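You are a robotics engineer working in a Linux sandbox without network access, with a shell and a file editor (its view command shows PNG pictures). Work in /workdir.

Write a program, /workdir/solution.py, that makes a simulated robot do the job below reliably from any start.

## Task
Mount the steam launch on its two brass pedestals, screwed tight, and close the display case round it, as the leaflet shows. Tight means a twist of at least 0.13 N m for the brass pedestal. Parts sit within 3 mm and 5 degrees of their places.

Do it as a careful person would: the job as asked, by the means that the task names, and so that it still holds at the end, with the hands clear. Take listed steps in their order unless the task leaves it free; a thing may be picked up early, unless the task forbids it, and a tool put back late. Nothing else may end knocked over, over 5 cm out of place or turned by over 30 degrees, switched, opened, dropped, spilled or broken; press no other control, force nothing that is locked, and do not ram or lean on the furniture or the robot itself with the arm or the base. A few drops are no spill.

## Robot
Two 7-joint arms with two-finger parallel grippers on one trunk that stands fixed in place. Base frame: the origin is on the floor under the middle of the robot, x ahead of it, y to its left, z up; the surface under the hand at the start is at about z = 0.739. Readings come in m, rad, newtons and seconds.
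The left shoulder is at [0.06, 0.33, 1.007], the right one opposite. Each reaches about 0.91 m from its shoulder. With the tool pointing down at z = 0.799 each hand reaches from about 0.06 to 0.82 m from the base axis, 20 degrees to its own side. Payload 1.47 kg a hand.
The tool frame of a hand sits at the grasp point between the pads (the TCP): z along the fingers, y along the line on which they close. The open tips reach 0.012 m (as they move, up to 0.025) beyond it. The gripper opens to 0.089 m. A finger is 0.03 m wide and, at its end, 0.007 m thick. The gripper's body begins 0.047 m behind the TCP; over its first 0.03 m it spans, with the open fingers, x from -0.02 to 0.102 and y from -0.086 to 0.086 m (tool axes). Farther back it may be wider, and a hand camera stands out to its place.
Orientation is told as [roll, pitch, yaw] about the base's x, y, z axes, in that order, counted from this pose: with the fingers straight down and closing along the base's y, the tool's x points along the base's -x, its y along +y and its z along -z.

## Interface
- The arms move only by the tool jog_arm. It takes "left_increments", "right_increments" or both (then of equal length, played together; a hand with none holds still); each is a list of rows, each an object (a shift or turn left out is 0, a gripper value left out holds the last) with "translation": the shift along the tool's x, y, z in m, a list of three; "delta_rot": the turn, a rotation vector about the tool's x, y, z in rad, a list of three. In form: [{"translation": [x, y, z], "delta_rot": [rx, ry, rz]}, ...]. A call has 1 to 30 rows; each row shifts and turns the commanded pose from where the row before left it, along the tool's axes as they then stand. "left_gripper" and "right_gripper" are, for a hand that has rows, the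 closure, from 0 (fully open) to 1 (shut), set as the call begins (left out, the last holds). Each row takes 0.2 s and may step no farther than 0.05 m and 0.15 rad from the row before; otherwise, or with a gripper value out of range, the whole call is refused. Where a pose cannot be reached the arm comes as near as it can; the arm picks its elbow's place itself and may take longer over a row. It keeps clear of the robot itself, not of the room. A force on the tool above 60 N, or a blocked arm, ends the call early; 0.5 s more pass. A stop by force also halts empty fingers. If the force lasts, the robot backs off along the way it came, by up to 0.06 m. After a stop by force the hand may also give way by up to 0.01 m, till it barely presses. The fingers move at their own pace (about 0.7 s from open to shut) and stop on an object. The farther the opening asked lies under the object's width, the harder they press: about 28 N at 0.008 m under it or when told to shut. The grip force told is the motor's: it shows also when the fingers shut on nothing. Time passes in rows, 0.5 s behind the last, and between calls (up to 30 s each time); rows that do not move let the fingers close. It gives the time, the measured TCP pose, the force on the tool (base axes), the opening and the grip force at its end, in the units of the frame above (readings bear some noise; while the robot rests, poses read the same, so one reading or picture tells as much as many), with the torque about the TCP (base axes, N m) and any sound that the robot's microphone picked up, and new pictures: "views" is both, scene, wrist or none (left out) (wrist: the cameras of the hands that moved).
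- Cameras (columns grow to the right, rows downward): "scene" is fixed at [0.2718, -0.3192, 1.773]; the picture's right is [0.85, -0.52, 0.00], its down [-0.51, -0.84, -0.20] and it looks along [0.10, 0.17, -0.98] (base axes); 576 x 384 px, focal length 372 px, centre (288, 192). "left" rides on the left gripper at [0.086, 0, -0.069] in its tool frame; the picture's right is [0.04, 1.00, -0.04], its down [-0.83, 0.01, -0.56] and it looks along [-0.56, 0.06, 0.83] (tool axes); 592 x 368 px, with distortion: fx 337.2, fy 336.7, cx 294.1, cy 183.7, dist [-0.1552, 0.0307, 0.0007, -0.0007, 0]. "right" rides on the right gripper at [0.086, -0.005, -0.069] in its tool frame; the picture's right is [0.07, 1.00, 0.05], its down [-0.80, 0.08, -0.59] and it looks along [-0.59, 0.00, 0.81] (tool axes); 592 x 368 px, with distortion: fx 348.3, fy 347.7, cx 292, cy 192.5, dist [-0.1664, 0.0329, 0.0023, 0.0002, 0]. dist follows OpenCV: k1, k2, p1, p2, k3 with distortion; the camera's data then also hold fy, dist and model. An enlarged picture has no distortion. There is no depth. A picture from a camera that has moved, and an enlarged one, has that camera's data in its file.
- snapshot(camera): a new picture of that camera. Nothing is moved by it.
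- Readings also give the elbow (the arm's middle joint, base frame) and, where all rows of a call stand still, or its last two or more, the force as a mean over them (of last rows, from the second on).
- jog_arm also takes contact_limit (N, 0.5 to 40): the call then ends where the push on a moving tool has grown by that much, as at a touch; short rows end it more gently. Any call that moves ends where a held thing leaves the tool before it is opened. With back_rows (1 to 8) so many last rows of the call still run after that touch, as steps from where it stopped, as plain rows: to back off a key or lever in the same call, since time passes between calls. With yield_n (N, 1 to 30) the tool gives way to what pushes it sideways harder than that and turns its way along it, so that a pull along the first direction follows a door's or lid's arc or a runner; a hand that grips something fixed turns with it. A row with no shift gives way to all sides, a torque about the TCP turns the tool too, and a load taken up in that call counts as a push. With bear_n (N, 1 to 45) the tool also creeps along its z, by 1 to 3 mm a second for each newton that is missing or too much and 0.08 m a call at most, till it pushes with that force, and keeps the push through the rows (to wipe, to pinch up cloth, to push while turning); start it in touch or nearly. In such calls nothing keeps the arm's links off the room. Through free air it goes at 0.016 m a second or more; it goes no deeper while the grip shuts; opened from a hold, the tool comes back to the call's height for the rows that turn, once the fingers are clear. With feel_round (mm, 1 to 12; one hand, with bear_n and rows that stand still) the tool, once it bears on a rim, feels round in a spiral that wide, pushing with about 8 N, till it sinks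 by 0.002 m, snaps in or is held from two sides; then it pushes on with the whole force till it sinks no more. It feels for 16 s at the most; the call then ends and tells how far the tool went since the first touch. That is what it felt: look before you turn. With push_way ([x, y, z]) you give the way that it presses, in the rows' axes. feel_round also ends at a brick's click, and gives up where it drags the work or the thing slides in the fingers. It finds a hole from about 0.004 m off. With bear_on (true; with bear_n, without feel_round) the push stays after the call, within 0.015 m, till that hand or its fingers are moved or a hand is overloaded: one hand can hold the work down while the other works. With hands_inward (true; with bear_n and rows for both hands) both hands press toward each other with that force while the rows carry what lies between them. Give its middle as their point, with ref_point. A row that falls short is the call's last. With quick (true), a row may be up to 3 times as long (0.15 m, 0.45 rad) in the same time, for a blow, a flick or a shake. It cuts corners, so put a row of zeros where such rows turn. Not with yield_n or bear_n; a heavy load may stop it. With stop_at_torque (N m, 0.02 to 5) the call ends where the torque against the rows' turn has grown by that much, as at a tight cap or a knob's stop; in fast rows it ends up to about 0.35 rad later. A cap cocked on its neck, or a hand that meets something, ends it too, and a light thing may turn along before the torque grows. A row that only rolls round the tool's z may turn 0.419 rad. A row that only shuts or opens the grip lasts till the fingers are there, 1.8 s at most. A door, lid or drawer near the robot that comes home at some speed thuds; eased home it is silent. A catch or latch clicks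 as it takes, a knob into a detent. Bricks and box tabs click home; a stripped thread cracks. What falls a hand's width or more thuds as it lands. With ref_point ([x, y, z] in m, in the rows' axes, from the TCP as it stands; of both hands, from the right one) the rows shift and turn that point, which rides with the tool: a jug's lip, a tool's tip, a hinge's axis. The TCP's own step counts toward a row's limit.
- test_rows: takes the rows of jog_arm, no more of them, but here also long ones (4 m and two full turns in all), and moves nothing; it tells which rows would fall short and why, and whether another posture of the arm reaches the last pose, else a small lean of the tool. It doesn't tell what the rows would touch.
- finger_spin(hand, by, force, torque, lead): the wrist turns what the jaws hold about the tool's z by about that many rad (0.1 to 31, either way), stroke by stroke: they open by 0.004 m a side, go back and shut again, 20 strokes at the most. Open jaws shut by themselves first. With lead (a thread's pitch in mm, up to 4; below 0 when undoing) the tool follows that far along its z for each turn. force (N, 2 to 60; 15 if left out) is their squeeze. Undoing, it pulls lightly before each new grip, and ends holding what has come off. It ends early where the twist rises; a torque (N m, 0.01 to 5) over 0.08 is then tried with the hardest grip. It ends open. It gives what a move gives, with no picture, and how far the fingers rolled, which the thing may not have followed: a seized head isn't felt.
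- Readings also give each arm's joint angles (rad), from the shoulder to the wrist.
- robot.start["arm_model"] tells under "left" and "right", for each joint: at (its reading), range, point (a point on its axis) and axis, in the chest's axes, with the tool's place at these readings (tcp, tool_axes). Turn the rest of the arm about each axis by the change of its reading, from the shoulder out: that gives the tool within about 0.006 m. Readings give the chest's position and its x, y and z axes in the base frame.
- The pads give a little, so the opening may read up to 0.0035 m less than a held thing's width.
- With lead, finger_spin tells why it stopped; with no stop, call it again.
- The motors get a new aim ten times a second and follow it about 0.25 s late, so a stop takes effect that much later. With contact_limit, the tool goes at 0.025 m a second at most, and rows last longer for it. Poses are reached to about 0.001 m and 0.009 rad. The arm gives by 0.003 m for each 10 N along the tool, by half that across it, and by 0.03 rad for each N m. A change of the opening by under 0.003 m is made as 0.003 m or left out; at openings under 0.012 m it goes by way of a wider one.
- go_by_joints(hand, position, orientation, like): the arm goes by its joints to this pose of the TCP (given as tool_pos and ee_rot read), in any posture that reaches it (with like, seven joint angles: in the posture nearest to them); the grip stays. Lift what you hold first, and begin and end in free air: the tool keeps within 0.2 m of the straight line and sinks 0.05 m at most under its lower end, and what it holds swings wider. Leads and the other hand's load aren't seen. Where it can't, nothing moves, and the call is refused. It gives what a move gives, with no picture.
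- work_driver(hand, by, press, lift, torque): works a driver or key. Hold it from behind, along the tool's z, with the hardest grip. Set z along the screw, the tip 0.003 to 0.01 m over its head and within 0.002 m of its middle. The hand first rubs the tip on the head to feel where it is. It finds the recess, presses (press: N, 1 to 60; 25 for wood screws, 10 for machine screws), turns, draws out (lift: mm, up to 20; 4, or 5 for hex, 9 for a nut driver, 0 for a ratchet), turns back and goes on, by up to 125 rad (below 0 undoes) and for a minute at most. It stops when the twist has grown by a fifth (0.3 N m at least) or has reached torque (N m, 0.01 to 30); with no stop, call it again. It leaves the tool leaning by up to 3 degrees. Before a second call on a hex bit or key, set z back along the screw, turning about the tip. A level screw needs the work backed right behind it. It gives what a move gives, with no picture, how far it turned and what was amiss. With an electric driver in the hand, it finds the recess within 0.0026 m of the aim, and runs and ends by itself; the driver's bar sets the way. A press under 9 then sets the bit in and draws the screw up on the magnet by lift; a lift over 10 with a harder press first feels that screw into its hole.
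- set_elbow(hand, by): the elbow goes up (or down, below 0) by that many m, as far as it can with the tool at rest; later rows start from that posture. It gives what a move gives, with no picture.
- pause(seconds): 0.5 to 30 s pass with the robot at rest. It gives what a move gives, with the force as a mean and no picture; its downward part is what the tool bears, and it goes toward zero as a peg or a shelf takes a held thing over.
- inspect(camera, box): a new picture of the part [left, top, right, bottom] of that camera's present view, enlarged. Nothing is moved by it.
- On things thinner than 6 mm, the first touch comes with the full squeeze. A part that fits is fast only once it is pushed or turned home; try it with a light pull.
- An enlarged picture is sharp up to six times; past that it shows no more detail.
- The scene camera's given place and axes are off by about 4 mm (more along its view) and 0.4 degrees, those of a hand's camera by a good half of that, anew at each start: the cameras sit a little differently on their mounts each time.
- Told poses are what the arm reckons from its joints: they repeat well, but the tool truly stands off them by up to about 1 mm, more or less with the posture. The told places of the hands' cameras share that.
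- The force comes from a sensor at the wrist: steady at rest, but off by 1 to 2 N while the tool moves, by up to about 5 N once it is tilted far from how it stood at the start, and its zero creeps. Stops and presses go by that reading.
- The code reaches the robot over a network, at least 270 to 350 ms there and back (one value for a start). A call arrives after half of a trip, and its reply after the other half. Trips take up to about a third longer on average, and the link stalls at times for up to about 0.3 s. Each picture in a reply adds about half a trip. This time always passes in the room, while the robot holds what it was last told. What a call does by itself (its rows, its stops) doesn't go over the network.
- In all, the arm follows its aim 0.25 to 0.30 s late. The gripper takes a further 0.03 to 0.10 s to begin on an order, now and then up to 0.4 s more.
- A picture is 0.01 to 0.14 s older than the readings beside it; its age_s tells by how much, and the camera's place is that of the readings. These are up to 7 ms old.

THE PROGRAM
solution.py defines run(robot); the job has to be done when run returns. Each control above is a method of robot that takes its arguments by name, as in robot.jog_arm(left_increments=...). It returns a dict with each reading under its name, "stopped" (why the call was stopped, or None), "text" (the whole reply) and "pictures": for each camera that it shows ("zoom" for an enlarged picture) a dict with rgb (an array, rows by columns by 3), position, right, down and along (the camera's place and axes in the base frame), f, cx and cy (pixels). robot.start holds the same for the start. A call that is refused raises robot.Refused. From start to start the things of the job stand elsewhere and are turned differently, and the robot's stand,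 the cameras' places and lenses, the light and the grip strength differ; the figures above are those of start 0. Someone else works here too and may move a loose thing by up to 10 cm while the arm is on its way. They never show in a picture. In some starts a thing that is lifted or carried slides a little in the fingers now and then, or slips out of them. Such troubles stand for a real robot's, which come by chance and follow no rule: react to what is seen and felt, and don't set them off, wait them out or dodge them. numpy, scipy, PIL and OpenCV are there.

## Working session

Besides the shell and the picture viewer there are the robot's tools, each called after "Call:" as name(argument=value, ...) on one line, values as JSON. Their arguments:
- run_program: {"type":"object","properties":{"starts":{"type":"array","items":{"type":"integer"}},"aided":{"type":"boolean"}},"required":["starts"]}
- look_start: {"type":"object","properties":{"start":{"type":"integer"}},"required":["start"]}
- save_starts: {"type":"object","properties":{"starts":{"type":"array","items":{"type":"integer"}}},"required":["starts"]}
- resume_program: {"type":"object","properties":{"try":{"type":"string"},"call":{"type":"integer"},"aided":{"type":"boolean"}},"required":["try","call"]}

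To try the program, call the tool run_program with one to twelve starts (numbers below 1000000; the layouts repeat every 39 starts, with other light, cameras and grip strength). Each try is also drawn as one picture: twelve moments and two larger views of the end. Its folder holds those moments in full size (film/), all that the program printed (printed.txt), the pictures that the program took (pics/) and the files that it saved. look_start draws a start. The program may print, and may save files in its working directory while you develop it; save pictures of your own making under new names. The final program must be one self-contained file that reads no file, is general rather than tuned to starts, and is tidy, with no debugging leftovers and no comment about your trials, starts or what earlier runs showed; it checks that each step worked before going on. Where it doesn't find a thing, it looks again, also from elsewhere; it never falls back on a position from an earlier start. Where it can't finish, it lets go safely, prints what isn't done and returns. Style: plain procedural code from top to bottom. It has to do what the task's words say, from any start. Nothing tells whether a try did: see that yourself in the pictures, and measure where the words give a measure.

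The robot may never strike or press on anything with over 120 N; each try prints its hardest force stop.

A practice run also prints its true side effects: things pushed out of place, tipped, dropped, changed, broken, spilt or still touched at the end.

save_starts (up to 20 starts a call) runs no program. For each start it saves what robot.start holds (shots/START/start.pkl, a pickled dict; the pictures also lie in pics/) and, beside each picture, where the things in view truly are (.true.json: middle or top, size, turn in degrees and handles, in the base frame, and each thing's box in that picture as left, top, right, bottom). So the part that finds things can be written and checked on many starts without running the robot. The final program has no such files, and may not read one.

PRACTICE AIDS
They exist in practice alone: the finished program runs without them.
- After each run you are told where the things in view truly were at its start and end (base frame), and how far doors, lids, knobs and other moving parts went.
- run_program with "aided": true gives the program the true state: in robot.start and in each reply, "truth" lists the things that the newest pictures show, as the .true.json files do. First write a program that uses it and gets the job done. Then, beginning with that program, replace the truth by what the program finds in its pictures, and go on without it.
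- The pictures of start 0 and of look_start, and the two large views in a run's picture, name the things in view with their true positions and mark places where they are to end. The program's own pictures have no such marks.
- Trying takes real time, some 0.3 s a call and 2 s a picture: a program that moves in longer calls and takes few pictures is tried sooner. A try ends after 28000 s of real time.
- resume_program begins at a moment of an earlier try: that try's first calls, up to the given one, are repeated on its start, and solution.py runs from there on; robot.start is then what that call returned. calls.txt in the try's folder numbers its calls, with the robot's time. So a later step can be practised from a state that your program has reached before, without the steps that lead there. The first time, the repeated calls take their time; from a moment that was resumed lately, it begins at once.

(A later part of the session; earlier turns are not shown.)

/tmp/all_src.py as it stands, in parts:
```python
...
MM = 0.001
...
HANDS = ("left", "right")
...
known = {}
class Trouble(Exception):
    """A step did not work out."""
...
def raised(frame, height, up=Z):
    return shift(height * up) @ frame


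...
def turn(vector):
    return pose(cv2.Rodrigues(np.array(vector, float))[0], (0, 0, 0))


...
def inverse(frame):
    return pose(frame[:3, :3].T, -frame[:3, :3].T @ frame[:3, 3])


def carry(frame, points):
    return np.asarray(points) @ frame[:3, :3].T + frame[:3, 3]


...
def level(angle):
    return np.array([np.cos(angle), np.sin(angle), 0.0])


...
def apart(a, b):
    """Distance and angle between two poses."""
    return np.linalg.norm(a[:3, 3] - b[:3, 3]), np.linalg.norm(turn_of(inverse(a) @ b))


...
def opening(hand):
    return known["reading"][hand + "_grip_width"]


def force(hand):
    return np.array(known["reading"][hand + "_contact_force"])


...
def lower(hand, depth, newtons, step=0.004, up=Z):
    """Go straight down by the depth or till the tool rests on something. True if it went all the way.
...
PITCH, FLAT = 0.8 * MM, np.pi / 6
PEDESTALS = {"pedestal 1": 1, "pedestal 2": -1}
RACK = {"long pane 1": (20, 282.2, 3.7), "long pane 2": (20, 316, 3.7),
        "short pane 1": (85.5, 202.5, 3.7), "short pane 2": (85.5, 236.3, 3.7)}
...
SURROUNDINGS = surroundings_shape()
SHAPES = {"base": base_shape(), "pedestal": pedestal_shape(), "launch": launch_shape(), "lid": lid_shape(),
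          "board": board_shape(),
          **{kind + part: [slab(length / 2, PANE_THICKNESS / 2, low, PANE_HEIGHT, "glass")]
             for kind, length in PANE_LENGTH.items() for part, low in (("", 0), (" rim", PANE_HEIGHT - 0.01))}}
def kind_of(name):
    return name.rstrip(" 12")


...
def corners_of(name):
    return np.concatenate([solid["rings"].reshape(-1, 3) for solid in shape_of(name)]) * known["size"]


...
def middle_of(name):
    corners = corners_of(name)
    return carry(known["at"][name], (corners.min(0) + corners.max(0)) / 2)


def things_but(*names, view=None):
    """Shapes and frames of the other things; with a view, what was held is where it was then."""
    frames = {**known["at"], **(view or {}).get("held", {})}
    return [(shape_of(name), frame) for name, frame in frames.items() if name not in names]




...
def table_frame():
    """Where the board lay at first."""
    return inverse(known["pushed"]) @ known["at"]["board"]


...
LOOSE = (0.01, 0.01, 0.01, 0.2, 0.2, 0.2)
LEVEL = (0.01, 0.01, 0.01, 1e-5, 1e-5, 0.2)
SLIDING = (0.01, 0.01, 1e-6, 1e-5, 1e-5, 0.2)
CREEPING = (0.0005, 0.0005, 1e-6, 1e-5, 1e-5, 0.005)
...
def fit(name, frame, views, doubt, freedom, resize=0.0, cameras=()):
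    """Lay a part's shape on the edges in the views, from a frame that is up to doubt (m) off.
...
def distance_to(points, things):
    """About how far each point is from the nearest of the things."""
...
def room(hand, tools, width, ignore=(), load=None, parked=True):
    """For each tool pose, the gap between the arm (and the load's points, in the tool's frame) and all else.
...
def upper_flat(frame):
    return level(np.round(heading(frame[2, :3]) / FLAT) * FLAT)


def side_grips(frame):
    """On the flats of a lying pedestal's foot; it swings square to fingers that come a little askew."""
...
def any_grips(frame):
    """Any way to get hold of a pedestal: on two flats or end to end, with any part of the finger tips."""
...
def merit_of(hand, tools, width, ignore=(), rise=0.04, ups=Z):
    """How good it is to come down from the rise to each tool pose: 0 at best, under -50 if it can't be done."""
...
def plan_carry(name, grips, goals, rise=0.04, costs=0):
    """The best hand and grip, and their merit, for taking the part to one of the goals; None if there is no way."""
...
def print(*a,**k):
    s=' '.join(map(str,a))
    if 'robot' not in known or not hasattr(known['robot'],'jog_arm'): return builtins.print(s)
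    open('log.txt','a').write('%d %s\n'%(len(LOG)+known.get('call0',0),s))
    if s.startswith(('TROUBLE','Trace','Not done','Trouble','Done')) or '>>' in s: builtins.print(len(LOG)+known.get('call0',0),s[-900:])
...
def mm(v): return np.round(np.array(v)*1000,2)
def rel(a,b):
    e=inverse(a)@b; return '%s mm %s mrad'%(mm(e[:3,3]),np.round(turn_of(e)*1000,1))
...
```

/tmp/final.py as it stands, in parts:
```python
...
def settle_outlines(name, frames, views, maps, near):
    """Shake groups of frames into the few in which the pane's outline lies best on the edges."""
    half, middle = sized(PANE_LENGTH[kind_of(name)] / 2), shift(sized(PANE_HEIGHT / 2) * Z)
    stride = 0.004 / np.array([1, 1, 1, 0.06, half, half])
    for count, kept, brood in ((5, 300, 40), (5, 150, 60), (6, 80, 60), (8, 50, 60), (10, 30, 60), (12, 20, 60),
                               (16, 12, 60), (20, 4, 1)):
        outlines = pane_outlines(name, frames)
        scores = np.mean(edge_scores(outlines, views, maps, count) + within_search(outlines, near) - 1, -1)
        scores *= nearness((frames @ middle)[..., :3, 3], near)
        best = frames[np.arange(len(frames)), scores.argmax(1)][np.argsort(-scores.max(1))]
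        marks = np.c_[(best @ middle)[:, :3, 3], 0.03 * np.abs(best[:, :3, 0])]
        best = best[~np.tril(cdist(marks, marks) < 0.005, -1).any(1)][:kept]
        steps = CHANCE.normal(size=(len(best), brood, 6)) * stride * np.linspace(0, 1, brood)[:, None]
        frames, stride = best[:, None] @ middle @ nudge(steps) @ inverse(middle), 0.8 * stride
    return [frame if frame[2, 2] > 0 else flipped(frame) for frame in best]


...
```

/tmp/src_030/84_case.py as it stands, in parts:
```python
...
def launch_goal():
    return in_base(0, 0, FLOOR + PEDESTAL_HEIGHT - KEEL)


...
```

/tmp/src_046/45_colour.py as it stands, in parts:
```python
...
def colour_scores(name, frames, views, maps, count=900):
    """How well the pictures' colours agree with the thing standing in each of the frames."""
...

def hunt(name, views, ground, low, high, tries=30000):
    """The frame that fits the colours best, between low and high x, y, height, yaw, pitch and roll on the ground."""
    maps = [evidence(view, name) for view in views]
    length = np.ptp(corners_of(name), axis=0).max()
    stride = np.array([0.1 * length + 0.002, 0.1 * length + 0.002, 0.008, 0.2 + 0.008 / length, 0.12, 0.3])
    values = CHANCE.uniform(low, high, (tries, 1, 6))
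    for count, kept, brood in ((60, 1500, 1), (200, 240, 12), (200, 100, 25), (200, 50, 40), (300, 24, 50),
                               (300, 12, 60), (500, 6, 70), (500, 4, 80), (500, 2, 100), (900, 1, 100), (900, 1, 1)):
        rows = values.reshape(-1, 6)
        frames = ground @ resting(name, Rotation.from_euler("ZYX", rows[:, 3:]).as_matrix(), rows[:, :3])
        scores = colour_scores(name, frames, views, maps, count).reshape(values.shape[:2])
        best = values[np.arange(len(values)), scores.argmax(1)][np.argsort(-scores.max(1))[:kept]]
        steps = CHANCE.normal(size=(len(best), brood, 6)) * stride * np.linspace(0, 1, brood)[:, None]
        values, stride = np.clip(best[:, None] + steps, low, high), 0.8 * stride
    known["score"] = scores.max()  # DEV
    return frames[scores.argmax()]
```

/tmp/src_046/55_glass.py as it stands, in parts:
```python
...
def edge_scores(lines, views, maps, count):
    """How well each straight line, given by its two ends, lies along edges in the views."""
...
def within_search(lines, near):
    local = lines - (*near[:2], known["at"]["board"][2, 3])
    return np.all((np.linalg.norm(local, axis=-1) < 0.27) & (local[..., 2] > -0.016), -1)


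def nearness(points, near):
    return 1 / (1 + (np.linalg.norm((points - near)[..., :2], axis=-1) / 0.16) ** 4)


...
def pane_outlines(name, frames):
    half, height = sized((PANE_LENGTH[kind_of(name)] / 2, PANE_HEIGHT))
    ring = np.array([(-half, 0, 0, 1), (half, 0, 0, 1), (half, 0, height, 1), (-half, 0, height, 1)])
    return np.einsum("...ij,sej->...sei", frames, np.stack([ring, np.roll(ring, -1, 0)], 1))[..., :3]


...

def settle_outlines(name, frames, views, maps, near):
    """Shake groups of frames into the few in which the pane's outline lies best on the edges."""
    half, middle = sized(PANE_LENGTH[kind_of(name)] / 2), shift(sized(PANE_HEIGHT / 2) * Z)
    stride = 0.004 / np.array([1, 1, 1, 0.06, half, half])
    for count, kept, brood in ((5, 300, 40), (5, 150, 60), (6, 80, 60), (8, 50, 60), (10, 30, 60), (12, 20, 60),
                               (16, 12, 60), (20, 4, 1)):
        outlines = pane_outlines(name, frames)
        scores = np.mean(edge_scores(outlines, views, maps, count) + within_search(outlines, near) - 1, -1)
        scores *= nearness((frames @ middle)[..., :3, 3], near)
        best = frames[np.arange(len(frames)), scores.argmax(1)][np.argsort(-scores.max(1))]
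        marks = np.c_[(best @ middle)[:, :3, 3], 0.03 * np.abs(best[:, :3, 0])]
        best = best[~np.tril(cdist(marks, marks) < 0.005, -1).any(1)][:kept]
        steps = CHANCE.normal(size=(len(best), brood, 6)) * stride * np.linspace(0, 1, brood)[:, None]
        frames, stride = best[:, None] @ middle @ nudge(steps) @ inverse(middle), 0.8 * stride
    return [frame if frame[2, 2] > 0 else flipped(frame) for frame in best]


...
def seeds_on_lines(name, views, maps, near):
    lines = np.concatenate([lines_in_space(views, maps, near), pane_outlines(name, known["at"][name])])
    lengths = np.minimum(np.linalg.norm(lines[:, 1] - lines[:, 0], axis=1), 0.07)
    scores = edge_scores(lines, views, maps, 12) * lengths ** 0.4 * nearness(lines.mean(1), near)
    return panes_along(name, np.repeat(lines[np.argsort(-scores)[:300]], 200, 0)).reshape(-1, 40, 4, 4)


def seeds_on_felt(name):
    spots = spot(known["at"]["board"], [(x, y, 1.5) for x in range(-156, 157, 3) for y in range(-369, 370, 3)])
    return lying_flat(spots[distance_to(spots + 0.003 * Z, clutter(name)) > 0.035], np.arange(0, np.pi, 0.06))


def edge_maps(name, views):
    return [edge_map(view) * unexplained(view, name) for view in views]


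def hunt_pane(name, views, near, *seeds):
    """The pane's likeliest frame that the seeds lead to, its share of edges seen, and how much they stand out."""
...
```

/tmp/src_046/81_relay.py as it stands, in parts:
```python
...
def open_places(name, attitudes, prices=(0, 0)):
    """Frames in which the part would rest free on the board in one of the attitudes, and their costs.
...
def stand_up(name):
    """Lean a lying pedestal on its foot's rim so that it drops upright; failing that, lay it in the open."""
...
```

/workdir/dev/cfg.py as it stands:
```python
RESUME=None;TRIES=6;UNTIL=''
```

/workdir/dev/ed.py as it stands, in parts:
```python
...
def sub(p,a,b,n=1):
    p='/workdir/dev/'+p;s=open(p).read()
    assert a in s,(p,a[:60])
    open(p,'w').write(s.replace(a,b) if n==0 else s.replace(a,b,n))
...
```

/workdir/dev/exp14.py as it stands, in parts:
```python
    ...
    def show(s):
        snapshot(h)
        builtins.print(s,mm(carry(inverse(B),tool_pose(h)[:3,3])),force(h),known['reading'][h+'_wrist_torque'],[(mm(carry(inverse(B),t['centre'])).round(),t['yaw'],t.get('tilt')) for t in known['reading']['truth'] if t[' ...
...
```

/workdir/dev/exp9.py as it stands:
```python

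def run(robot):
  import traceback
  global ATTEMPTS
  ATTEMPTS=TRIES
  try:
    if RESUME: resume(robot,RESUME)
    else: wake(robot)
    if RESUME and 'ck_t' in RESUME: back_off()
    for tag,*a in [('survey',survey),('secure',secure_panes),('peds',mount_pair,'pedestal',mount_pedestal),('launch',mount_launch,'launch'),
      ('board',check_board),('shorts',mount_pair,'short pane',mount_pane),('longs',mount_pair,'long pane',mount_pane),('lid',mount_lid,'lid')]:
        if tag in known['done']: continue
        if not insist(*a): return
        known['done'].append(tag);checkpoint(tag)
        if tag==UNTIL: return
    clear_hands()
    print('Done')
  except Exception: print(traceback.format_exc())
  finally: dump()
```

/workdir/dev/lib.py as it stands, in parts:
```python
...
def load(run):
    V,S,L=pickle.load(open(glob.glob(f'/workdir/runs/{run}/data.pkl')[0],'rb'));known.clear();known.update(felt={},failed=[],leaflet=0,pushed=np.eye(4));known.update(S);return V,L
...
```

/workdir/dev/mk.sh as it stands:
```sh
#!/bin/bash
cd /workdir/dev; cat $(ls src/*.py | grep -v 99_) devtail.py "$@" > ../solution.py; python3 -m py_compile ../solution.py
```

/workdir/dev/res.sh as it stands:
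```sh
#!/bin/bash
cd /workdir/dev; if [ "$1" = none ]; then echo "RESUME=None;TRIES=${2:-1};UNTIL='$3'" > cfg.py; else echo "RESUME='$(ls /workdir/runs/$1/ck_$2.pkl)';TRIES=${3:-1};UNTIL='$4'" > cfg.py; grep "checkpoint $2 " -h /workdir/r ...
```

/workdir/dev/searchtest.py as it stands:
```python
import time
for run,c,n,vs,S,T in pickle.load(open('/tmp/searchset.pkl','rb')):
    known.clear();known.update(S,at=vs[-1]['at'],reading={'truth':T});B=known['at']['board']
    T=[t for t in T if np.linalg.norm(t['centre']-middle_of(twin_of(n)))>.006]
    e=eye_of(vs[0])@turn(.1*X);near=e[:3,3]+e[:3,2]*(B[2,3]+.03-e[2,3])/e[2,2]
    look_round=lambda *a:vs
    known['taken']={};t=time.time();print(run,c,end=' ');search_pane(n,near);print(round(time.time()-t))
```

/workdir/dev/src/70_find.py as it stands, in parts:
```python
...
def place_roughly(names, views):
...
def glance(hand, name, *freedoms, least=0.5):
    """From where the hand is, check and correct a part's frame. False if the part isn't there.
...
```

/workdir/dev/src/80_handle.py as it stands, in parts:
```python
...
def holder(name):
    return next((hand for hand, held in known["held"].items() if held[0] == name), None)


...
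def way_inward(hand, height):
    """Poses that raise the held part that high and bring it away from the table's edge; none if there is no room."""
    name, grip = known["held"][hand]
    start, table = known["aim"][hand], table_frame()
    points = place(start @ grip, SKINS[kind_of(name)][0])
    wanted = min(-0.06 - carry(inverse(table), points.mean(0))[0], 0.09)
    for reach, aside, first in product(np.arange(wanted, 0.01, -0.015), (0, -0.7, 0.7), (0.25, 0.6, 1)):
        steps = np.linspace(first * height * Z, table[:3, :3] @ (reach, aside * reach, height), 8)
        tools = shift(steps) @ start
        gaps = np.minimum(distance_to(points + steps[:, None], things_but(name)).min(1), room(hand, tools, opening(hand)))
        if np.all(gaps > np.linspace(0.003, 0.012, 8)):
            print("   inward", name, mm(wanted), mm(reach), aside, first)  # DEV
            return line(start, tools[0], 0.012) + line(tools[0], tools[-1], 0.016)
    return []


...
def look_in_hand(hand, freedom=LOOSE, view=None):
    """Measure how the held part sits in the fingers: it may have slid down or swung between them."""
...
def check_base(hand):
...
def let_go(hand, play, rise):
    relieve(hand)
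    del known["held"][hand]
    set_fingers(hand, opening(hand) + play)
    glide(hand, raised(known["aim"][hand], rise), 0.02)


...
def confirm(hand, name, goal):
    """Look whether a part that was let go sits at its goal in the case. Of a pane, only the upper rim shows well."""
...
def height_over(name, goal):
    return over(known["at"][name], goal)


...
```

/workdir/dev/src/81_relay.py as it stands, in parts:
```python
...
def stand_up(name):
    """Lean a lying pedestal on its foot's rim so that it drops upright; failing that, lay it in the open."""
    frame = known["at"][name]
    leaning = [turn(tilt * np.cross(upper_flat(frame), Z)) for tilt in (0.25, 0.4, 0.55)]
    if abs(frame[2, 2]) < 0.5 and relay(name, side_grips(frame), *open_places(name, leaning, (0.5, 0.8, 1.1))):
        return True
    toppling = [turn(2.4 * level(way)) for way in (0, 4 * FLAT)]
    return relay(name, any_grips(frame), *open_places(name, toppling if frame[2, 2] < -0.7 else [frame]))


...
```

```bash
cd /workdir/dev; ./r <<'E'
import os,re
R=[]
for lg in sorted(glob.glob('/workdir/runs/04[578]_*/log.txt')):
    run=lg.split('/')[-2]
    cs=[(int(l.split()[0]),re.search(r'confirm (launch|\w+ pane \d)',l).group(1)) for l in open(lg) if re.search(r'confirm (launch|\w+ pane \d)',l)]
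    if not cs or not os.path.exists(lg.replace('log.txt','data.pkl')): continue
    V,L=load(run)
    for c,name in cs:
        vs=[v for v in V if v['call']<=c][-2:]
        known['at']=dict(vs[-1]['at']);seat=inverse(known['at']['base'])@known['at'][name]
        part, freedom = (kind_of(name) + " rim", (0.002, 0.002, 0.01, 1e-5, 0.02, 0.1)) if name in RACK else (name, LOOSE)
        out=[]
        for fr,d in ((LEVEL,.003),(SLIDING,.003)):
            b,s=fit('base',known['at']['base'],vs,d,fr)
            l,s2=fit(part,b@seat,vs,.0015,freedom)
            out+=[s,s2,apart(b@seat,l)[0]*1000,apart(b@seat,l)[1]]
        R.append(out)
R=np.array(R);print(len(R));print(np.percentile(R,[0,5,50,95,100],axis=0))
E
sed -n '/^def confirm/,/^def height_over/p;/^def check_base/,/^def let_go/p' src/80_handle.py; sed -n '/^def mount_launch/,/^def slide/p;/^def mount_lid/,$p' src/84_case.py; sed -n '/^def measure/,/^def sightings/p' src/70_find.py
```

```text
103
[[0.7446 0.8979 0.0467 0.0003 0.7602 0.8979 0.0615 0.0003]
 [0.8113 0.9137 0.1169 0.0008 0.8043 0.9136 0.1387 0.0007]
 [0.8919 0.9915 0.4572 0.0024 0.89   0.992  0.5484 0.0025]
 [0.9575 1.     1.1065 0.0081 0.9517 1.     1.4971 0.0086]
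 [0.9702 1.     2.0284 0.0122 0.9672 1.     2.1775 0.013 ]]
def check_base(hand):
    before = known["at"]["base"]
    if not glance(hand, "base", CREEPING, SLIDING):
        find("base", other(hand))
        park(other(hand))
    if np.any(np.greater(apart(before, known["at"]["base"]), (0.01, 0.07))):
        raise Trouble("the base has moved")


def let_go(hand, play, rise):
def confirm(hand, name, goal):
    """Look whether a part that was let go sits at its goal in the case. Of a pane, only the upper rim shows well."""
    seat = inverse(known["at"]["base"]) @ goal
    known["at"][name] = goal
    views = look_round(hand, name, carry(goal, outline_points(name)), 0.28, (0.35, 0.65), 0.03)
    base, base_support = fit("base", known["at"]["base"], views, 0.003, LEVEL)
    part, freedom = (kind_of(name) + " rim", (0.002, 0.002, 0.01, 1e-5, 0.02, 0.1)) if name in RACK else (name, LOOSE)
    known["at"][name], support = fit(part, base @ seat, views, 0.0015, freedom)
    print("confirm", name, round(base_support, 2), round(support, 2), rel(base @ seat, known["at"][name]))  # DEV
    known["lost"] |= {thing for thing, seen in (("base", base_support), (name, support)) if seen < 0.5}
    if known["lost"] & {"base", name} or not sits_at(name, base @ seat):
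        raise Trouble(f"the {name} does not sit in its place")
    base[2, 3] = known["at"]["base"][2, 3]
    known["at"].update({"base": base, name: base @ seat})
    known["mounted"][name] = seat


def height_over(name, goal):
def mount_launch(name):
    hand = holder(name)
    if not hand:
        hand = fetch(name, plan_launch, lay_out_launch)
        lift_off(hand, 0.04)
    bring(hand, raised(tool_for(hand, launch_goal()), 0.11))
    check_base(hand)
    look_in_hand(hand)
    glide(hand, raised(tool_for(hand, launch_goal()), 0.035))
    feel_in(hand, launch_goal(), sized(KEEL), [(0, 0, 0), (2, 0, 0), (-2, 0, 0), (0, 2, 0), (0, -2, 0)])
    lower(hand, 0.015, 10)
    print("   push", rel(launch_goal(), known["at"][name]), force(hand))  # DEV
    let_go(hand, 0.012, 0.1)
    confirm(hand, name, launch_goal())


def slide_pane_in(name, sides, costs=0):
def mount_lid(name):
    hand = holder(name)
    if not hand:
        hand = fetch(name, plan_lid, lambda lid: relay(lid, knob_grips(), *open_places(lid, [np.eye(4)])))
        lift_off(hand, 0.04)
    look_in_hand(hand)
    way = handiest(hand, lid_goals(), 0.035)
    bring(hand, raised(tool_for(hand, lid_goals()[way]), 0.035))
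    check_base(hand)
    goal = lid_goals()[way]
    feel_in(hand, goal, sized(LID_REBATE), [(0, 0, 0), (0, 1.2, 0), (0, -1.2, 0), (1.2, 0, 0), (-1.2, 0, 0)])
    lower(hand, 0.01, 10)
    print("   push", rel(goal, known["at"][name]), force(hand))  # DEV
    let_go(hand, 0.014, 0.05)
    confirm(hand, name, goal)


def measure(hand, name):
    """Look at a loose part from two sides. True if it is near where it was thought to be."""
    distance = {"pedestal": 0.17, "launch": 0.24}.get(kind_of(name), 0.3)
    views = look_round(hand, name, carry(known["at"][name], outline_points(name)), distance, (0.3, 0.6), 0.02)
    if name in RACK:
        frame, support, clearness = hunt_pane(name, views, middle_of(name), seeds_about(name, known["at"][name]))
        fits = [(bedded(name, frame), support + max(0, clearness - 0.5))]
    elif name in PEDESTALS:
        fits = [fit(name, frame, views, 0.0015, LOOSE) for frame in guesses(name, views)]
        fits = [(frame, max(support, 0.25 * support + 0.75 * agreement(name, frame, views))) for frame, support in fits]
    else:
        fits = [fit(name, frame, views, 0.004, SLIDING if name == "base" else LOOSE) for frame in guesses(name, views)]
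    frame, support = max(fits, key=lambda found: found[1])
    print("measure", name, hand, round(support, 2), err(name, frame), frame[2, 2].round(3))  # DEV
    if seen := support > (0.7 if name in RACK else 0.64):
        known["at"][name] = frame
        rear = carry(inverse(table_frame()) @ frame, corners_of(name))[:, 0].max()
        known["leaflet"] = np.clip(rear + 0.006 - sized(LEAFLET), known["leaflet"], 0.1)
    return seen


def sightings(name):
```

```bash
cd /workdir/dev && python3 - <<'E'
from ed import sub,fn
sub('src/80_handle.py','''def check_base(hand):
    before = known["at"]["base"]
    if not glance(hand, "base", CREEPING, SLIDING):''','''def check_base(hand):
    """Look at the base past the held part; through the lid's glass, few of its edges show."""
    before = known["at"]["base"]
    if not glance(hand, "base", CREEPING, SLIDING, least=0.33 if holder("lid") else 0.5):''')
sub('src/80_handle.py','''views, 0.003, LEVEL)
    part,''','''views, 0.003, SLIDING if name == "lid" else LEVEL)
    part,''')
sub('src/80_handle.py','''{thing for thing, seen in (("base", base_support), (name, support)) if seen < 0.5}''','''{thing for thing, seen in (("base", base_support > 0.35), (name, support > 0.5)) if not seen}''')
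sub('src/80_handle.py','''        gaps = np.minimum(distance_to(points + steps[:, None], things_but(name)).min(1), room(hand, tools, opening(hand)))
        if np.all(gaps > np.linspace(0.003, 0.012, 8)):''','''        gaps = distance_to(points + steps[:, None], things_but(name)).min(1)
        if np.all(np.minimum(gaps, room(hand, tools, opening(hand))) > np.linspace(0.003, 0.012, 8)):''')
sub('src/84_case.py','''def mount_launch(name):''','''def push_home(hand, name, goal, rise):
    if lower(hand, height_over(name, goal) + 0.012, 10):
        look_in_hand(hand)
        if height_over(name, goal) < -0.006:
            known["lost"].add("base")
            raise Trouble(f"the {name} finds nothing to rest on")
    print("   push", rel(goal, known["at"][name]), force(hand))  # DEV
    let_go(hand, 0.013, rise)
    confirm(hand, name, goal)


def mount_launch(name):''')
sub('src/84_case.py','''    lower(hand, 0.015, 10)
    print("   push", rel(launch_goal(), known["at"][name]), force(hand))  # DEV
    let_go(hand, 0.012, 0.1)
    confirm(hand, name, launch_goal())
''','''    push_home(hand, name, launch_goal(), 0.1)
''')
sub('src/84_case.py','''    lower(hand, 0.01, 10)
    print("   push", rel(goal, known["at"][name]), force(hand))  # DEV
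    let_go(hand, 0.014, 0.05)
    confirm(hand, name, goal)
''','''    push_home(hand, name, goal, 0.05)
''')
sub('src/70_find.py','''        known["at"][name] = frame
        rear =''','''        known["at"][name] = unsunk(name, frame) if name in PEDESTALS else frame
        rear =''')
sub('src/70_find.py','''def measure(hand, name):''','''def unsunk(name, frame):
    """A part that seems to lie a little within the felt or the table lies on it."""
    ground = [(SHAPES["board"][:1], known["at"]["board"]), (SURROUNDINGS[:1], table_frame())]
    sunk = -distance_to(carry(frame, corners_of(name)), ground).min()
    return raised(frame, np.clip(sunk - 0.7 * MM, 0, 1.5 * MM))


def measure(hand, name):''')
sub('src/81_relay.py','''    leaning = [turn(tilt * np.cross(upper_flat(frame), Z)) for tilt in (0.25, 0.4, 0.55)]
    if abs(frame[2, 2]) < 0.5 and relay(name, side_grips(frame), *open_places(name, leaning, (0.5, 0.8, 1.1))):
        return True
    toppling = [turn(2.4 * level(way)) for way in (0, 4 * FLAT)]
    return relay(name, any_grips(frame), *open_places(name, toppling if frame[2, 2] < -0.7 else [frame]))
''','''    lying, grips = abs(frame[2, 2]) < 0.5, side_grips(frame)
    leaning = [turn(tilt * np.cross(upper_flat(frame), Z)) for tilt in (0.25, 0.4, 0.55)]
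    if lying and relay(name, grips, *open_places(name, leaning, (0.5, 0.8, 1.1))):
        return True
    toppling = [turn(2.4 * level(way)) for way in (0, 4 * FLAT)]
    places, costs = open_places(name, toppling if frame[2, 2] < -0.7 else [frame])
    if lying:
        costs -= np.max([merit_of(hand, raised(places @ grip["tool"], 0.002), grip["open"] + 0.01, [name])
                         for hand, grip in product(HANDS, grips[:2])], 0).clip(-3)
    return relay(name, any_grips(frame), places, costs)
''')
sub('src/81_relay.py','failing that, lay it in the open."""','failing that, lay it where that can be done."""')
sub('src/55_glass.py','''        outlines = pane_outlines(name, frames)
        scores = np.mean(edge_scores(outlines, views, maps, count) + within_search(outlines, near) - 1, -1)
        scores *= nearness((frames @ middle)[..., :3, 3], near)
''','''        scores = np.concatenate([outline_scores(name, some, views, maps, near, count) for some in batches(frames)])
''')
sub('src/55_glass.py','''def settle_outlines(''','''def outline_scores(name, frames, views, maps, near, count):
    outlines = pane_outlines(name, frames)
    scores = np.mean(edge_scores(outlines, views, maps, count) + within_search(outlines, near) - 1, -1)
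    return scores * nearness(outlines.mean((-3, -2)), near)


def settle_outlines(''')
sub('src/45_colour.py','''        scores = colour_scores(name, frames, views, maps, count).reshape(values.shape[:2])
''','''        scores = np.concatenate([colour_scores(name, some, views, maps, count) for some in batches(frames)])
        scores = scores.reshape(values.shape[:2])
''')
sub('src/45_colour.py','''def hunt(name''','''def batches(frames):
    """Many frames in lots that take little memory to score."""
    return np.array_split(frames, frames.size // 100000 + 1)


def hunt(name''')
E
./r <<'E'
import tracemalloc,time
V,L=load('048_start117');ck('048_start117','survey')
def peak(n,f):
    tracemalloc.start();t=time.time();f();print(n,tracemalloc.get_traced_memory()[1]>>20,'MB',round(time.time()-t,1));tracemalloc.stop()
views=[v for v in V if v['dist'] is not None][:4]
name='short pane 1';near=middle_of(name)
maps=edge_maps(name,views)
peak('felt',lambda:hunt_pane(name,views,near,seeds_on_felt(name)))
peak('lines',lambda:hunt_pane(name,views,near,seeds_on_lines(name,views,maps,near)))
peak('launch',lambda:place_roughly(['launch'],views))
peak('ped',lambda:place_roughly(['pedestal 1'],views))
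ck('048_start117','t175')
name='pedestal 2'
def relay(name,grips,goals,costs=0):
    p=plan_carry(name,grips,goals,costs=costs)
    if p:
        h,g=p[:2];m=merit_of(h,goals@g['shut'],g['open'],[name])-costs;known['at'][name]=goals[m.argmax()]
        print(mm(carry(inverse(known['at']['board']),middle_of(name))),known['at'][name][:3,2])
    return bool(p)
peak('stand',lambda:stand_up(name));stand_up(name)
ck('048_start117','t175');known['at'][name]=unsunk(name,known['at'][name]);stand_up(name)
E
```

```text
felt 385 MB 4.7
lines 90 MB 3.2
   hunt launch 0.4 [-160.  172.   -3.] 0.99
   rough launch 0.91 err [-0.3  0.2  0.6]
launch 52 MB 3.1
   hunt pedestal 1 0.73 [ -94. -160.    7.] 0.5
ped 54 MB 2.5
   plan pedestal 2 []
   plan pedestal 2 [('left', -0.61, 0.27), ('right', -0.61, 0.27)]
[120.17  60.08  13.09] [-0.3846 -0.9231 -0.0019]
stand 80 MB 6.7
   plan pedestal 2 [('left', -0.54, 0.0), ('right', -1.28, 0.0)]
[120.17  60.08  18.73] [0.2143 0.1237 0.9689]
   plan pedestal 2 []
   plan pedestal 2 [('left', -0.48, 0.27), ('right', -0.48, 0.27)]
[120.17  60.08  13.09] [-0.3846 -0.9231 -0.0019]
```

```bash
cd /workdir/dev && python3 - <<'E'
from ed import sub,fn
sub('src/55_glass.py','''[np.argsort(-scores.max(1))]
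''','''[np.argsort(-scores.max(1))[:2500]]
''')
E
ls /tmp/searchset.pkl && (cat searchtest.py | ./r 2>&1 | cut -c1-170); ./final.sh /tmp/final.py; ./res.sh 048_start123 t262 6
```

```text
/tmp/searchset.pkl
031_start18 404
   search [(0.86, 0.65, 'err [-0.1  1.  -0.4]'), (0.51, 0.09, 'err [  0.2 -92.6 -64.3]')]
10
031_start18 448
   search [(0.94, 0.72, 'err [-1.5  1.2 -0.9]'), (0.43, 0.18, 'err [-101.9  -31.8  -60.2]')]
11
031_start18 512
   search [(0.83, 0.66, 'err [-0.5  0.4  1.2]'), (0.85, 0.66, 'err [-0.5  0.4  1.1]')]
12
034_start29 333
   search [(0.91, 0.5, 'err [ 0.6  0.2 -2.7]'), (0.65, 0.14, 'err [ 23.7 159.  -28. ]')]
11
034_start31 335
   search [(0.9, 0.54, 'err [-0.4 -0.7  0.8]'), (0.4, 0.12, 'err [ 76.9 -91.  -37.1]')]
11
036_start19 297
   search [(0.59, 0.5, 'err [ 132.9 -137.    -6.1]'), (0.58, 0.26, 'err [ 0.7 -0.8  4.2]')]
10
036_start19 311
   search [(0.62, 0.52, 'err [ 138.7 -210.8   -5.4]'), (0.64, 0.28, 'err [ 0.7 -0.6  4.3]')]
9
036_start19 323
   search [(0.5, 0.09, 'err [ 12.4 -45.   20. ]'), (0.46, -0.04, 'err [ 43.3 -76.  -63.1]')]
9
036_start19 336
   search [(0.53, 0.33, 'err [  98.3 -125.8   78.9]'), (0.65, 0.28, 'err [ 0.4 -0.7  4.5]')]
10
036_start19 349
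   search [(0.52, 0.37, 'err [ 121.8 -138.1  -18.6]'), (0.61, 0.34, 'err [ 0.6 -1.3  3.9]')]
10
036_start19 362
   search [(0.67, 0.4, 'err [ 0.1 -0.9  3.9]'), (0.67, 0.4, 'err [ 0.1 -0.9  3.8]')]
10
036_start24 314
   search [(0.89, 0.72, 'err [ 0.3  0.  -0.6]'), (0.53, 0.36, 'err [ 83.9  47.1 -62.6]')]
9
041_start28 259
   search [(0.79, 0.05, 'err [-56.4  35.1  -0.2]'), (0.56, 0.26, 'err [ 0.1 -0.8  2. ]')]
10
unused ['run', 'skin_of']
2478 /tmp/final.py
262 == checkpoint t262 call 262 t 673.6 cpu 85
```

Call:
resume_program(try="048_start123", call=262, aided=true)

```text
start 123: the program ran to its end; ended at 1091 s after 192 calls; force stops 0; side effects: none; picture: runs/049_start123/film.png
truly, at the start (base frame, m): display case base middle [0.6, 0.079, 0.82], turned -76.0 degrees; model steam launch middle [0.401, 0.241, 0.792], turned 90.0 degrees; display case lid middle [0.605, -0.276, 0.768], turned -91.0 degrees; long pane middle [0.536, 0.412, 0.813], turned 6.0 degrees; short pane middle [0.613, 0.338, 0.813], turned 6.0 degrees; long pane middle [0.54, 0.377, 0.813], turned 6.0 degrees; short pane middle [0.617, 0.304, 0.813], turned 6.0 degrees; brass pedestal middle [0.452, 0.002, 0.765], turned -36.0 degrees; brass pedestal middle [0.48, -0.092, 0.765], turned 73.0 degrees; display case project board middle [0.553, 0.087, 0.757], turned -84.0 degrees; display case leaflet middle [0.847, 0.009, 0.873], turned -85.0 degrees
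truly, at the end (base frame, m): display case base middle [0.601, 0.079, 0.82], turned -76.0 degrees; model steam launch middle [0.601, 0.079, 0.831], turned -76.0 degrees; display case lid middle [0.601, 0.079, 0.898], turned 104.0 degrees; long pane middle [0.552, 0.066, 0.831], turned -76.0 degrees; short pane middle [0.633, -0.047, 0.831], turned -166.0 degrees; long pane middle [0.65, 0.091, 0.831], turned -76.0 degrees; short pane middle [0.57, 0.205, 0.831], turned 14.0 degrees; brass pedestal middle [0.612, 0.036, 0.789], turned 23.0 degrees; brass pedestal middle [0.59, 0.121, 0.789], turned -85.0 degrees
454 Done
```

```bash
cd /workdir/dev && cp -r src /tmp/src_049 && ./res.sh none 6 && df -h /workdir | tail -1
```

```text
/dev/vda        252G   23G   59G  29% /
```

Call:
run_program(starts=[124,125,126,127,128,129,130,131,132,133,134,135], aided=true)

```text
start 124: the program ran to its end; ended at 1234 s after 569 calls; force stops 0; side effects: none; picture: runs/050_start124/film.png
truly, at the start (base frame, m): display case base middle [0.554, 0.054, 0.828], turned -91.0 degrees; model steam launch middle [0.372, 0.19, 0.799], turned 53.0 degrees; display case lid middle [0.398, -0.242, 0.775], turned 147.0 degrees; long pane middle [0.556, 0.36, 0.82], turned -9.0 degrees; short pane middle [0.61, 0.267, 0.82], turned -9.0 degrees; long pane middle [0.55, 0.325, 0.82], turned -9.0 degrees; short pane middle [0.605, 0.234, 0.82], turned -9.0 degrees; brass pedestal middle [0.321, -0.057, 0.771], turned 49.0 degrees; brass pedestal middle [0.406, -0.117, 0.771], turned 3.0 degrees; display case project board middle [0.485, 0.041, 0.764], turned -99.0 degrees
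truly, at the end (base frame, m): display case base middle [0.555, 0.053, 0.828], turned -92.0 degrees; model steam launch middle [0.555, 0.053, 0.838], turned -92.0 degrees; display case lid middle [0.555, 0.053, 0.905], turned 88.0 degrees; long pane middle [0.606, 0.051, 0.838], turned -92.0 degrees; short pane middle [0.56, 0.184, 0.838], turned -2.0 degrees; long pane middle [0.504, 0.054, 0.838], turned -92.0 degrees; short pane middle [0.551, -0.078, 0.838], turned -2.0 degrees
569 Done

start 125: the program ran to its end; ended at 962 s after 403 calls; force stops 0; side effects: none; picture: runs/050_start125/film.png
truly, at the start (base frame, m): display case base middle [0.565, 0.17, 0.823], turned 111.0 degrees; model steam launch middle [0.417, 0.221, 0.801], turned 98.0 degrees; display case lid middle [0.556, -0.097, 0.774], turned -166.0 degrees; long pane middle [0.484, 0.486, 0.816], turned 8.0 degrees; short pane middle [0.559, 0.416, 0.816], turned 8.0 degrees; long pane middle [0.489, 0.453, 0.816], turned 8.0 degrees; short pane middle [0.563, 0.383, 0.816], turned 8.0 degrees; brass pedestal middle [0.333, 0.035, 0.759], turned -157.0 degrees; brass pedestal middle [0.493, 0.004, 0.77], turned 19.0 degrees; display case project board middle [0.507, 0.177, 0.763], turned -82.0 degrees; blue club t-shirt middle [0.684, 0.719, 0.787], its own corners (two of the hem, then the upper outer ends) [[0.679, 0.8, 0.753], [0.706, 0.727, 0.753], [0.588, 0.691, 0.753], [0.749, 0.788, 0.754]], the middle of its top edge [0.643, 0.621, 0.753], 17% lying open; laundry basket middle [0.673, 0.727, 0.795], turned -173.0 degrees
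truly, at the end (base frame, m): display case base middle [0.567, 0.167, 0.823], turned 111.0 degrees; model steam launch middle [0.567, 0.167, 0.833], turned 111.0 degrees; display case lid middle [0.566, 0.166, 0.897], turned -69.0 degrees; long pane middle [0.612, 0.184, 0.833], turned -69.0 degrees; short pane middle [0.612, 0.051, 0.833], turned 21.0 degrees; long pane middle [0.522, 0.149, 0.833], turned -69.0 degrees; short pane middle [0.521, 0.282, 0.833], turned 21.0 degrees
403 Done

start 126: the program ran to its end; ended at 1061 s after 438 calls; force stops 0; side effects: none; picture: runs/050_start126/film.png
truly, at the start (base frame, m): display case base middle [0.584, -0.239, 0.814], turned -95.0 degrees; model steam launch middle [0.416, 0.002, 0.785], turned 77.0 degrees; display case lid middle [0.447, -0.515, 0.762], turned 149.0 degrees; long pane middle [0.606, 0.171, 0.807], turned -11.0 degrees; short pane middle [0.656, 0.076, 0.807], turned -11.0 degrees; long pane middle [0.599, 0.136, 0.807], turned -11.0 degrees; short pane middle [0.65, 0.043, 0.807], turned -11.0 degrees; brass pedestal middle [0.392, -0.207, 0.758], turned -55.0 degrees; brass pedestal middle [0.399, -0.292, 0.758], turned 9.0 degrees
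truly, at the end (base frame, m): display case base middle [0.585, -0.24, 0.814], turned -95.0 degrees; model steam launch middle [0.585, -0.24, 0.824], turned -95.0 degrees; display case lid middle [0.585, -0.24, 0.892], turned -95.0 degrees; long pane middle [0.535, -0.236, 0.824], turned -95.0 degrees; short pane middle [0.573, -0.37, 0.824], turned 175.0 degrees; long pane middle [0.636, -0.244, 0.824], turned -95.0 degrees; short pane middle [0.597, -0.11, 0.824], turned -5.0 degrees; brass pedestal middle [0.581, -0.284, 0.783], turned -165.0 degrees
438 Done

start 127: the program ran to its end; ended at 1102 s after 445 calls; force stops 0; side effects: none; picture: runs/050_start127/film.png
truly, at the start (base frame, m): display case base middle [0.571, 0.063, 0.82], turned 123.0 degrees; model steam launch middle [0.395, 0.087, 0.798], turned 102.0 degrees; display case lid middle [0.58, -0.245, 0.77], turned 26.0 degrees; long pane middle [0.442, 0.362, 0.813], turned 12.0 degrees; short pane middle [0.523, 0.298, 0.813], turned 12.0 degrees; long pane middle [0.449, 0.329, 0.813], turned 12.0 degrees; short pane middle [0.53, 0.265, 0.813], turned 12.0 degrees; brass pedestal middle [0.326, 0.123, 0.766], turned 46.0 degrees; brass pedestal middle [0.441, -0.194, 0.766], turned -70.0 degrees; display case project board middle [0.49, 0.05, 0.759], turned -78.0 degrees
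truly, at the end (base frame, m): display case base middle [0.573, 0.063, 0.82], turned 123.0 degrees; model steam launch middle [0.572, 0.063, 0.831], turned 123.0 degrees; display case lid middle [0.572, 0.063, 0.896], turned 123.0 degrees; long pane middle [0.614, 0.09, 0.83], turned -57.0 degrees; short pane middle [0.504, 0.169, 0.83], turned 33.0 degrees; long pane middle [0.531, 0.036, 0.83], turned -57.0 degrees; short pane middle [0.641, -0.043, 0.83], turned -147.0 degrees; brass pedestal middle [0.596, 0.027, 0.79], turned -72.0 degrees; blue club t-shirt middle [0.617, 0.628, 0.782], its own corners (two of the hem, then the upper outer ends) [[0.604, 0.707, 0.749], [0.638, 0.637, 0.748], [0.525, 0.59, 0.748], [0.675, 0.703, 0.75]], the middle of its top edge [0.586, 0.526, 0.749], 17% lying open; laundry basket middle [0.605, 0.634, 0.787], turned -167.0 degrees
138 Trouble: the pedestal 2 has moved
445 Done

start 128: the program ran to its end; ended at 1133 s after 502 calls; force stops 0; side effects: none; picture: runs/050_start128/film.png
truly, at the start (base frame, m): display case base middle [0.519, 0.045, 0.816], turned 51.0 degrees; model steam launch middle [0.334, 0.13, 0.786], turned 66.0 degrees; display case lid middle [0.475, -0.287, 0.763], turned -95.0 degrees; long pane middle [0.504, 0.373, 0.808], turned -4.0 degrees; short pane middle [0.567, 0.285, 0.808], turned -4.0 degrees; long pane middle [0.501, 0.337, 0.808], turned -4.0 degrees; short pane middle [0.565, 0.248, 0.808], turned -4.0 degrees; brass pedestal middle [0.298, -0.031, 0.759], turned -72.0 degrees; brass pedestal middle [0.375, -0.106, 0.762], turned -67.0 degrees; display case project board middle [0.462, 0.043, 0.751], turned -94.0 degrees; display case leaflet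 middle [0.787, 0.025, 0.867], turned -89.0 degrees
truly, at the end (base frame, m): display case base middle [0.521, 0.044, 0.816], turned 51.0 degrees; model steam launch middle [0.521, 0.044, 0.826], turned 51.0 degrees; display case lid middle [0.521, 0.045, 0.895], turned -129.0 degrees; long pane middle [0.561, 0.011, 0.826], turned -129.0 degrees; short pane middle [0.437, -0.059, 0.826], turned -39.0 degrees; long pane middle [0.481, 0.077, 0.826], turned 51.0 degrees; short pane middle [0.605, 0.147, 0.826], turned -39.0 degrees; brass pedestal middle [0.493, 0.009, 0.784], turned 137.0 degrees; brass pedestal middle [0.549, 0.078, 0.784], turned 144.0 degrees
172 Trouble: the pedestal 2 slipped out of the fingers
502 Done

start 129: the program ran to its end; ended at 1183 s after 493 calls; force stops 0; side effects: none; picture: runs/050_start129/film.png
truly, at the start (base frame, m): display case base middle [0.649, 0.063, 0.819], turned -94.0 degrees; model steam launch middle [0.524, 0.022, 0.774], turned 69.0 degrees; display case lid middle [0.485, -0.253, 0.767], turned -2.0 degrees; long pane middle [0.626, 0.384, 0.812], turned -5.0 degrees; short pane middle [0.686, 0.296, 0.812], turned -5.0 degrees; long pane middle [0.623, 0.349, 0.812], turned -5.0 degrees; short pane middle [0.683, 0.261, 0.812], turned -5.0 degrees; brass pedestal middle [0.389, -0.01, 0.752], turned 106.0 degrees; brass pedestal middle [0.479, -0.099, 0.763], turned 93.0 degrees; display case project board middle [0.576, 0.061, 0.756], turned -95.0 degrees
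truly, at the end (base frame, m): display case base middle [0.649, 0.064, 0.819], turned -94.0 degrees; model steam launch middle [0.649, 0.064, 0.829], turned -94.0 degrees; display case lid middle [0.649, 0.064, 0.897], turned 86.0 degrees; long pane middle [0.598, 0.067, 0.829], turned -94.0 degrees; short pane middle [0.64, -0.066, 0.829], turned -4.0 degrees; long pane middle [0.7, 0.061, 0.829], turned 86.0 degrees; short pane middle [0.658, 0.194, 0.829], turned -4.0 degrees
493 Done

start 130: the program ran to its end; ended at 1132 s after 463 calls; force stops 0; side effects: none; picture: runs/050_start130/film.png
truly, at the start (base frame, m): display case base middle [0.567, -0.042, 0.828], turned -85.0 degrees; model steam launch middle [0.411, 0.022, 0.805], turned 97.0 degrees; display case lid middle [0.587, -0.332, 0.776], turned -143.0 degrees; long pane middle [0.485, 0.298, 0.82], turned 7.0 degrees; short pane middle [0.562, 0.226, 0.82], turned 7.0 degrees; long pane middle [0.489, 0.263, 0.82], turned 7.0 degrees; short pane middle [0.566, 0.19, 0.82], turned 7.0 degrees; brass pedestal middle [0.364, -0.137, 0.772], turned 8.0 degrees; brass pedestal middle [0.436, -0.184, 0.775], turned 92.0 degrees; display case project board middle [0.505, -0.025, 0.765], turned -83.0 degrees
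truly, at the end (base frame, m): display case base middle [0.568, -0.043, 0.828], turned -85.0 degrees; model steam launch middle [0.568, -0.044, 0.838], turned -84.0 degrees; display case lid middle [0.568, -0.044, 0.905], turned -85.0 degrees; long pane middle [0.518, -0.048, 0.838], turned -85.0 degrees; short pane middle [0.556, 0.086, 0.838], turned 5.0 degrees; long pane middle [0.618, -0.039, 0.838], turned 95.0 degrees; short pane middle [0.58, -0.173, 0.838], turned -175.0 degrees; brass pedestal middle [0.564, 0.0, 0.797], turned 116.0 degrees; brass pedestal middle [0.572, -0.087, 0.797], turned 16.0 degrees
142 Trouble: the pedestal 2 has moved
350 Trouble: the long pane 1 does not sit in its place
463 Done

start 131: the simulator could not run this start; take another

start 132: the program ran to its end; ended at 1847 s after 661 calls; force stops 0; side effects: launch on the floor; picture: runs/050_start132/film.png
truly, at the start (base frame, m): display case base middle [0.49, -0.073, 0.816], turned -79.0 degrees; model steam launch middle [0.228, 0.174, 0.76], turned 41.0 degrees; display case lid middle [0.416, -0.313, 0.766], turned -173.0 degrees; long pane middle [0.464, 0.262, 0.809], turned -3.0 degrees; short pane middle [0.526, 0.18, 0.809], turned -3.0 degrees; long pane middle [0.462, 0.229, 0.809], turned -3.0 degrees; short pane middle [0.524, 0.147, 0.809], turned -3.0 degrees; brass pedestal middle [0.268, -0.113, 0.762], turned 64.0 degrees; brass pedestal middle [0.359, -0.192, 0.762], turned 68.0 degrees; display case project board middle [0.43, -0.05, 0.755], turned -93.0 degrees
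truly, at the end (base frame, m): display case base middle [0.488, -0.073, 0.816], turned -79.0 degrees; display case lid middle [0.416, -0.313, 0.766], turned -173.0 degrees; long pane middle [0.464, 0.261, 0.809], turned -3.0 degrees; short pane middle [0.526, 0.18, 0.809], turned -3.0 degrees; long pane middle [0.463, 0.228, 0.809], turned -3.0 degrees; short pane middle [0.524, 0.147, 0.809], turned -3.0 degrees; brass pedestal middle [0.48, -0.032, 0.786], turned 27.0 degrees; brass pedestal middle [0.497, -0.115, 0.786], turned -81.0 degrees; display case leaflet middle [0.749, -0.156, 0.872], turned -93.0 degrees; display case project board middle [0.43, -0.05, 0.755], turned -93.0 degrees
4    [4] >> heard: thud
294 Trouble: the launch is not to be found
365 Trouble: the launch is not to be found
444 Trouble: the launch is not to be found
512 Trouble: the launch is not to be found
593 Trouble: the launch is not to be found
661 Trouble: the launch is not to be found

start 133: the program ran to its end; ended at 1056 s after 425 calls; force stops 0; side effects: none; picture: runs/050_start133/film.png
truly, at the start (base frame, m): display case base middle [0.54, 0.021, 0.829], turned -81.0 degrees; model steam launch middle [0.313, 0.068, 0.8], turned 87.0 degrees; display case lid middle [0.517, -0.329, 0.777], turned 161.0 degrees; long pane middle [0.429, 0.331, 0.822], turned 11.0 degrees; short pane middle [0.512, 0.264, 0.822], turned 11.0 degrees; long pane middle [0.436, 0.297, 0.822], turned 11.0 degrees; short pane middle [0.519, 0.229, 0.822], turned 11.0 degrees; brass pedestal middle [0.448, -0.11, 0.773], turned 109.0 degrees; brass pedestal middle [0.4, -0.146, 0.776], turned 127.0 degrees; display case project board middle [0.473, 0.006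, 0.765], turned -79.0 degrees; display case leaflet middle [0.784, 0.01, 0.881], turned -77.0 degrees
truly, at the end (base frame, m): display case base middle [0.54, 0.021, 0.829], turned -82.0 degrees; model steam launch middle [0.54, 0.021, 0.839], turned -82.0 degrees; display case lid middle [0.539, 0.021, 0.907], turned -82.0 degrees; long pane middle [0.59, 0.029, 0.839], turned -82.0 degrees; short pane middle [0.521, 0.151, 0.839], turned 8.0 degrees; long pane middle [0.49, 0.014, 0.839], turned -82.0 degrees; short pane middle [0.558, -0.109, 0.839], turned -172.0 degrees; brass pedestal middle [0.546, -0.023, 0.798], turned -110.0 degrees; blue club t-shirt middle [0.617, 0.587, 0.788], its own corners (two of the hem, then the upper outer ends) [[0.608, 0.668, 0.754], [0.638, 0.595, 0.754], [0.522, 0.555, 0.754], [0.679, 0.659, 0.756]], the middle of its top edge [0.579, 0.488, 0.754], 17% lying open; laundry basket middle [0.605, 0.594, 0.795], turned -171.0 degrees
425 Done

start 134: the program ran to its end; ended at 1193 s after 473 calls; force stops 0; side effects: none; picture: runs/050_start134/film.png
truly, at the start (base frame, m): display case base middle [0.581, 0.078, 0.816], turned 113.0 degrees; model steam launch middle [0.315, 0.1, 0.775], turned -68.0 degrees; display case lid middle [0.569, -0.233, 0.764], turned 12.0 degrees; long pane middle [0.456, 0.355, 0.809], turned 12.0 degrees; short pane middle [0.541, 0.288, 0.809], turned 12.0 degrees; long pane middle [0.463, 0.321, 0.809], turned 12.0 degrees; short pane middle [0.548, 0.253, 0.809], turned 12.0 degrees; brass pedestal middle [0.374, -0.084, 0.76], turned -54.0 degrees; brass pedestal middle [0.544, -0.133, 0.76], turned -53.0 degrees; display case project board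 middle [0.506, 0.03, 0.752], turned -78.0 degrees
truly, at the end (base frame, m): display case base middle [0.597, 0.082, 0.816], turned 112.0 degrees; model steam launch middle [0.597, 0.082, 0.827], turned 112.0 degrees; display case lid middle [0.597, 0.082, 0.894], turned -68.0 degrees; long pane middle [0.645, 0.102, 0.827], turned -68.0 degrees; short pane middle [0.647, -0.04, 0.827], turned -158.0 degrees; long pane middle [0.55, 0.063, 0.827], turned -68.0 degrees; short pane middle [0.547, 0.204, 0.827], turned 22.0 degrees; brass pedestal middle [0.581, 0.123, 0.785], turned 154.0 degrees; blue club t-shirt middle [0.621, 0.596, 0.775], its own corners (two of the hem, then the upper outer ends) [[0.607, 0.676, 0.741], [0.642, 0.606, 0.741], [0.529, 0.558, 0.741], [0.678, 0.672, 0.743]], the middle of its top edge [0.591, 0.495, 0.741], 17% lying open; laundry basket middle [0.609, 0.603, 0.782], turned -167.0 degrees
239 Trouble: the base has moved
247    [247] >> right hand out of reach, approached as far as the arm can: row 1 (row 1: the arm is stretched; short by 0.005 m and 0.087 rad)
247 Trouble: the right hand was stopped on its way
473 Done

start 135: the program ran to its end; ended at 1087 s after 467 calls; force stops 0; side effects: none; picture: runs/050_start135/film.png
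truly, at the start (base frame, m): display case base middle [0.566, -0.107, 0.824], turned 72.0 degrees; model steam launch middle [0.399, 0.119, 0.795], turned -143.0 degrees; display case lid middle [0.422, -0.398, 0.771], turned -80.0 degrees; long pane middle [0.587, 0.26, 0.817], turned -13.0 degrees; short pane middle [0.635, 0.163, 0.817], turned -13.0 degrees; long pane middle [0.579, 0.225, 0.817], turned -13.0 degrees; short pane middle [0.627, 0.13, 0.817], turned -13.0 degrees; brass pedestal middle [0.341, -0.103, 0.768], turned -68.0 degrees; brass pedestal middle [0.437, -0.177, 0.768], turned 42.0 degrees; display case project board middle [0.494, -0.055, 0.76], turned -103.0 degrees
truly, at the end (base frame, m): display case base middle [0.566, -0.105, 0.824], turned 72.0 degrees; model steam launch middle [0.566, -0.105, 0.834], turned 72.0 degrees; display case lid middle [0.567, -0.105, 0.902], turned -108.0 degrees; long pane middle [0.517, -0.089, 0.834], turned -108.0 degrees; short pane middle [0.607, 0.02, 0.834], turned -18.0 degrees; long pane middle [0.614, -0.12, 0.834], turned 72.0 degrees; short pane middle [0.525, -0.23, 0.834], turned 162.0 degrees; brass pedestal middle [0.552, -0.147, 0.793], turned 160.0 degrees; brass pedestal middle [0.58, -0.063, 0.793], turned -98.0 degrees
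467 Done
```

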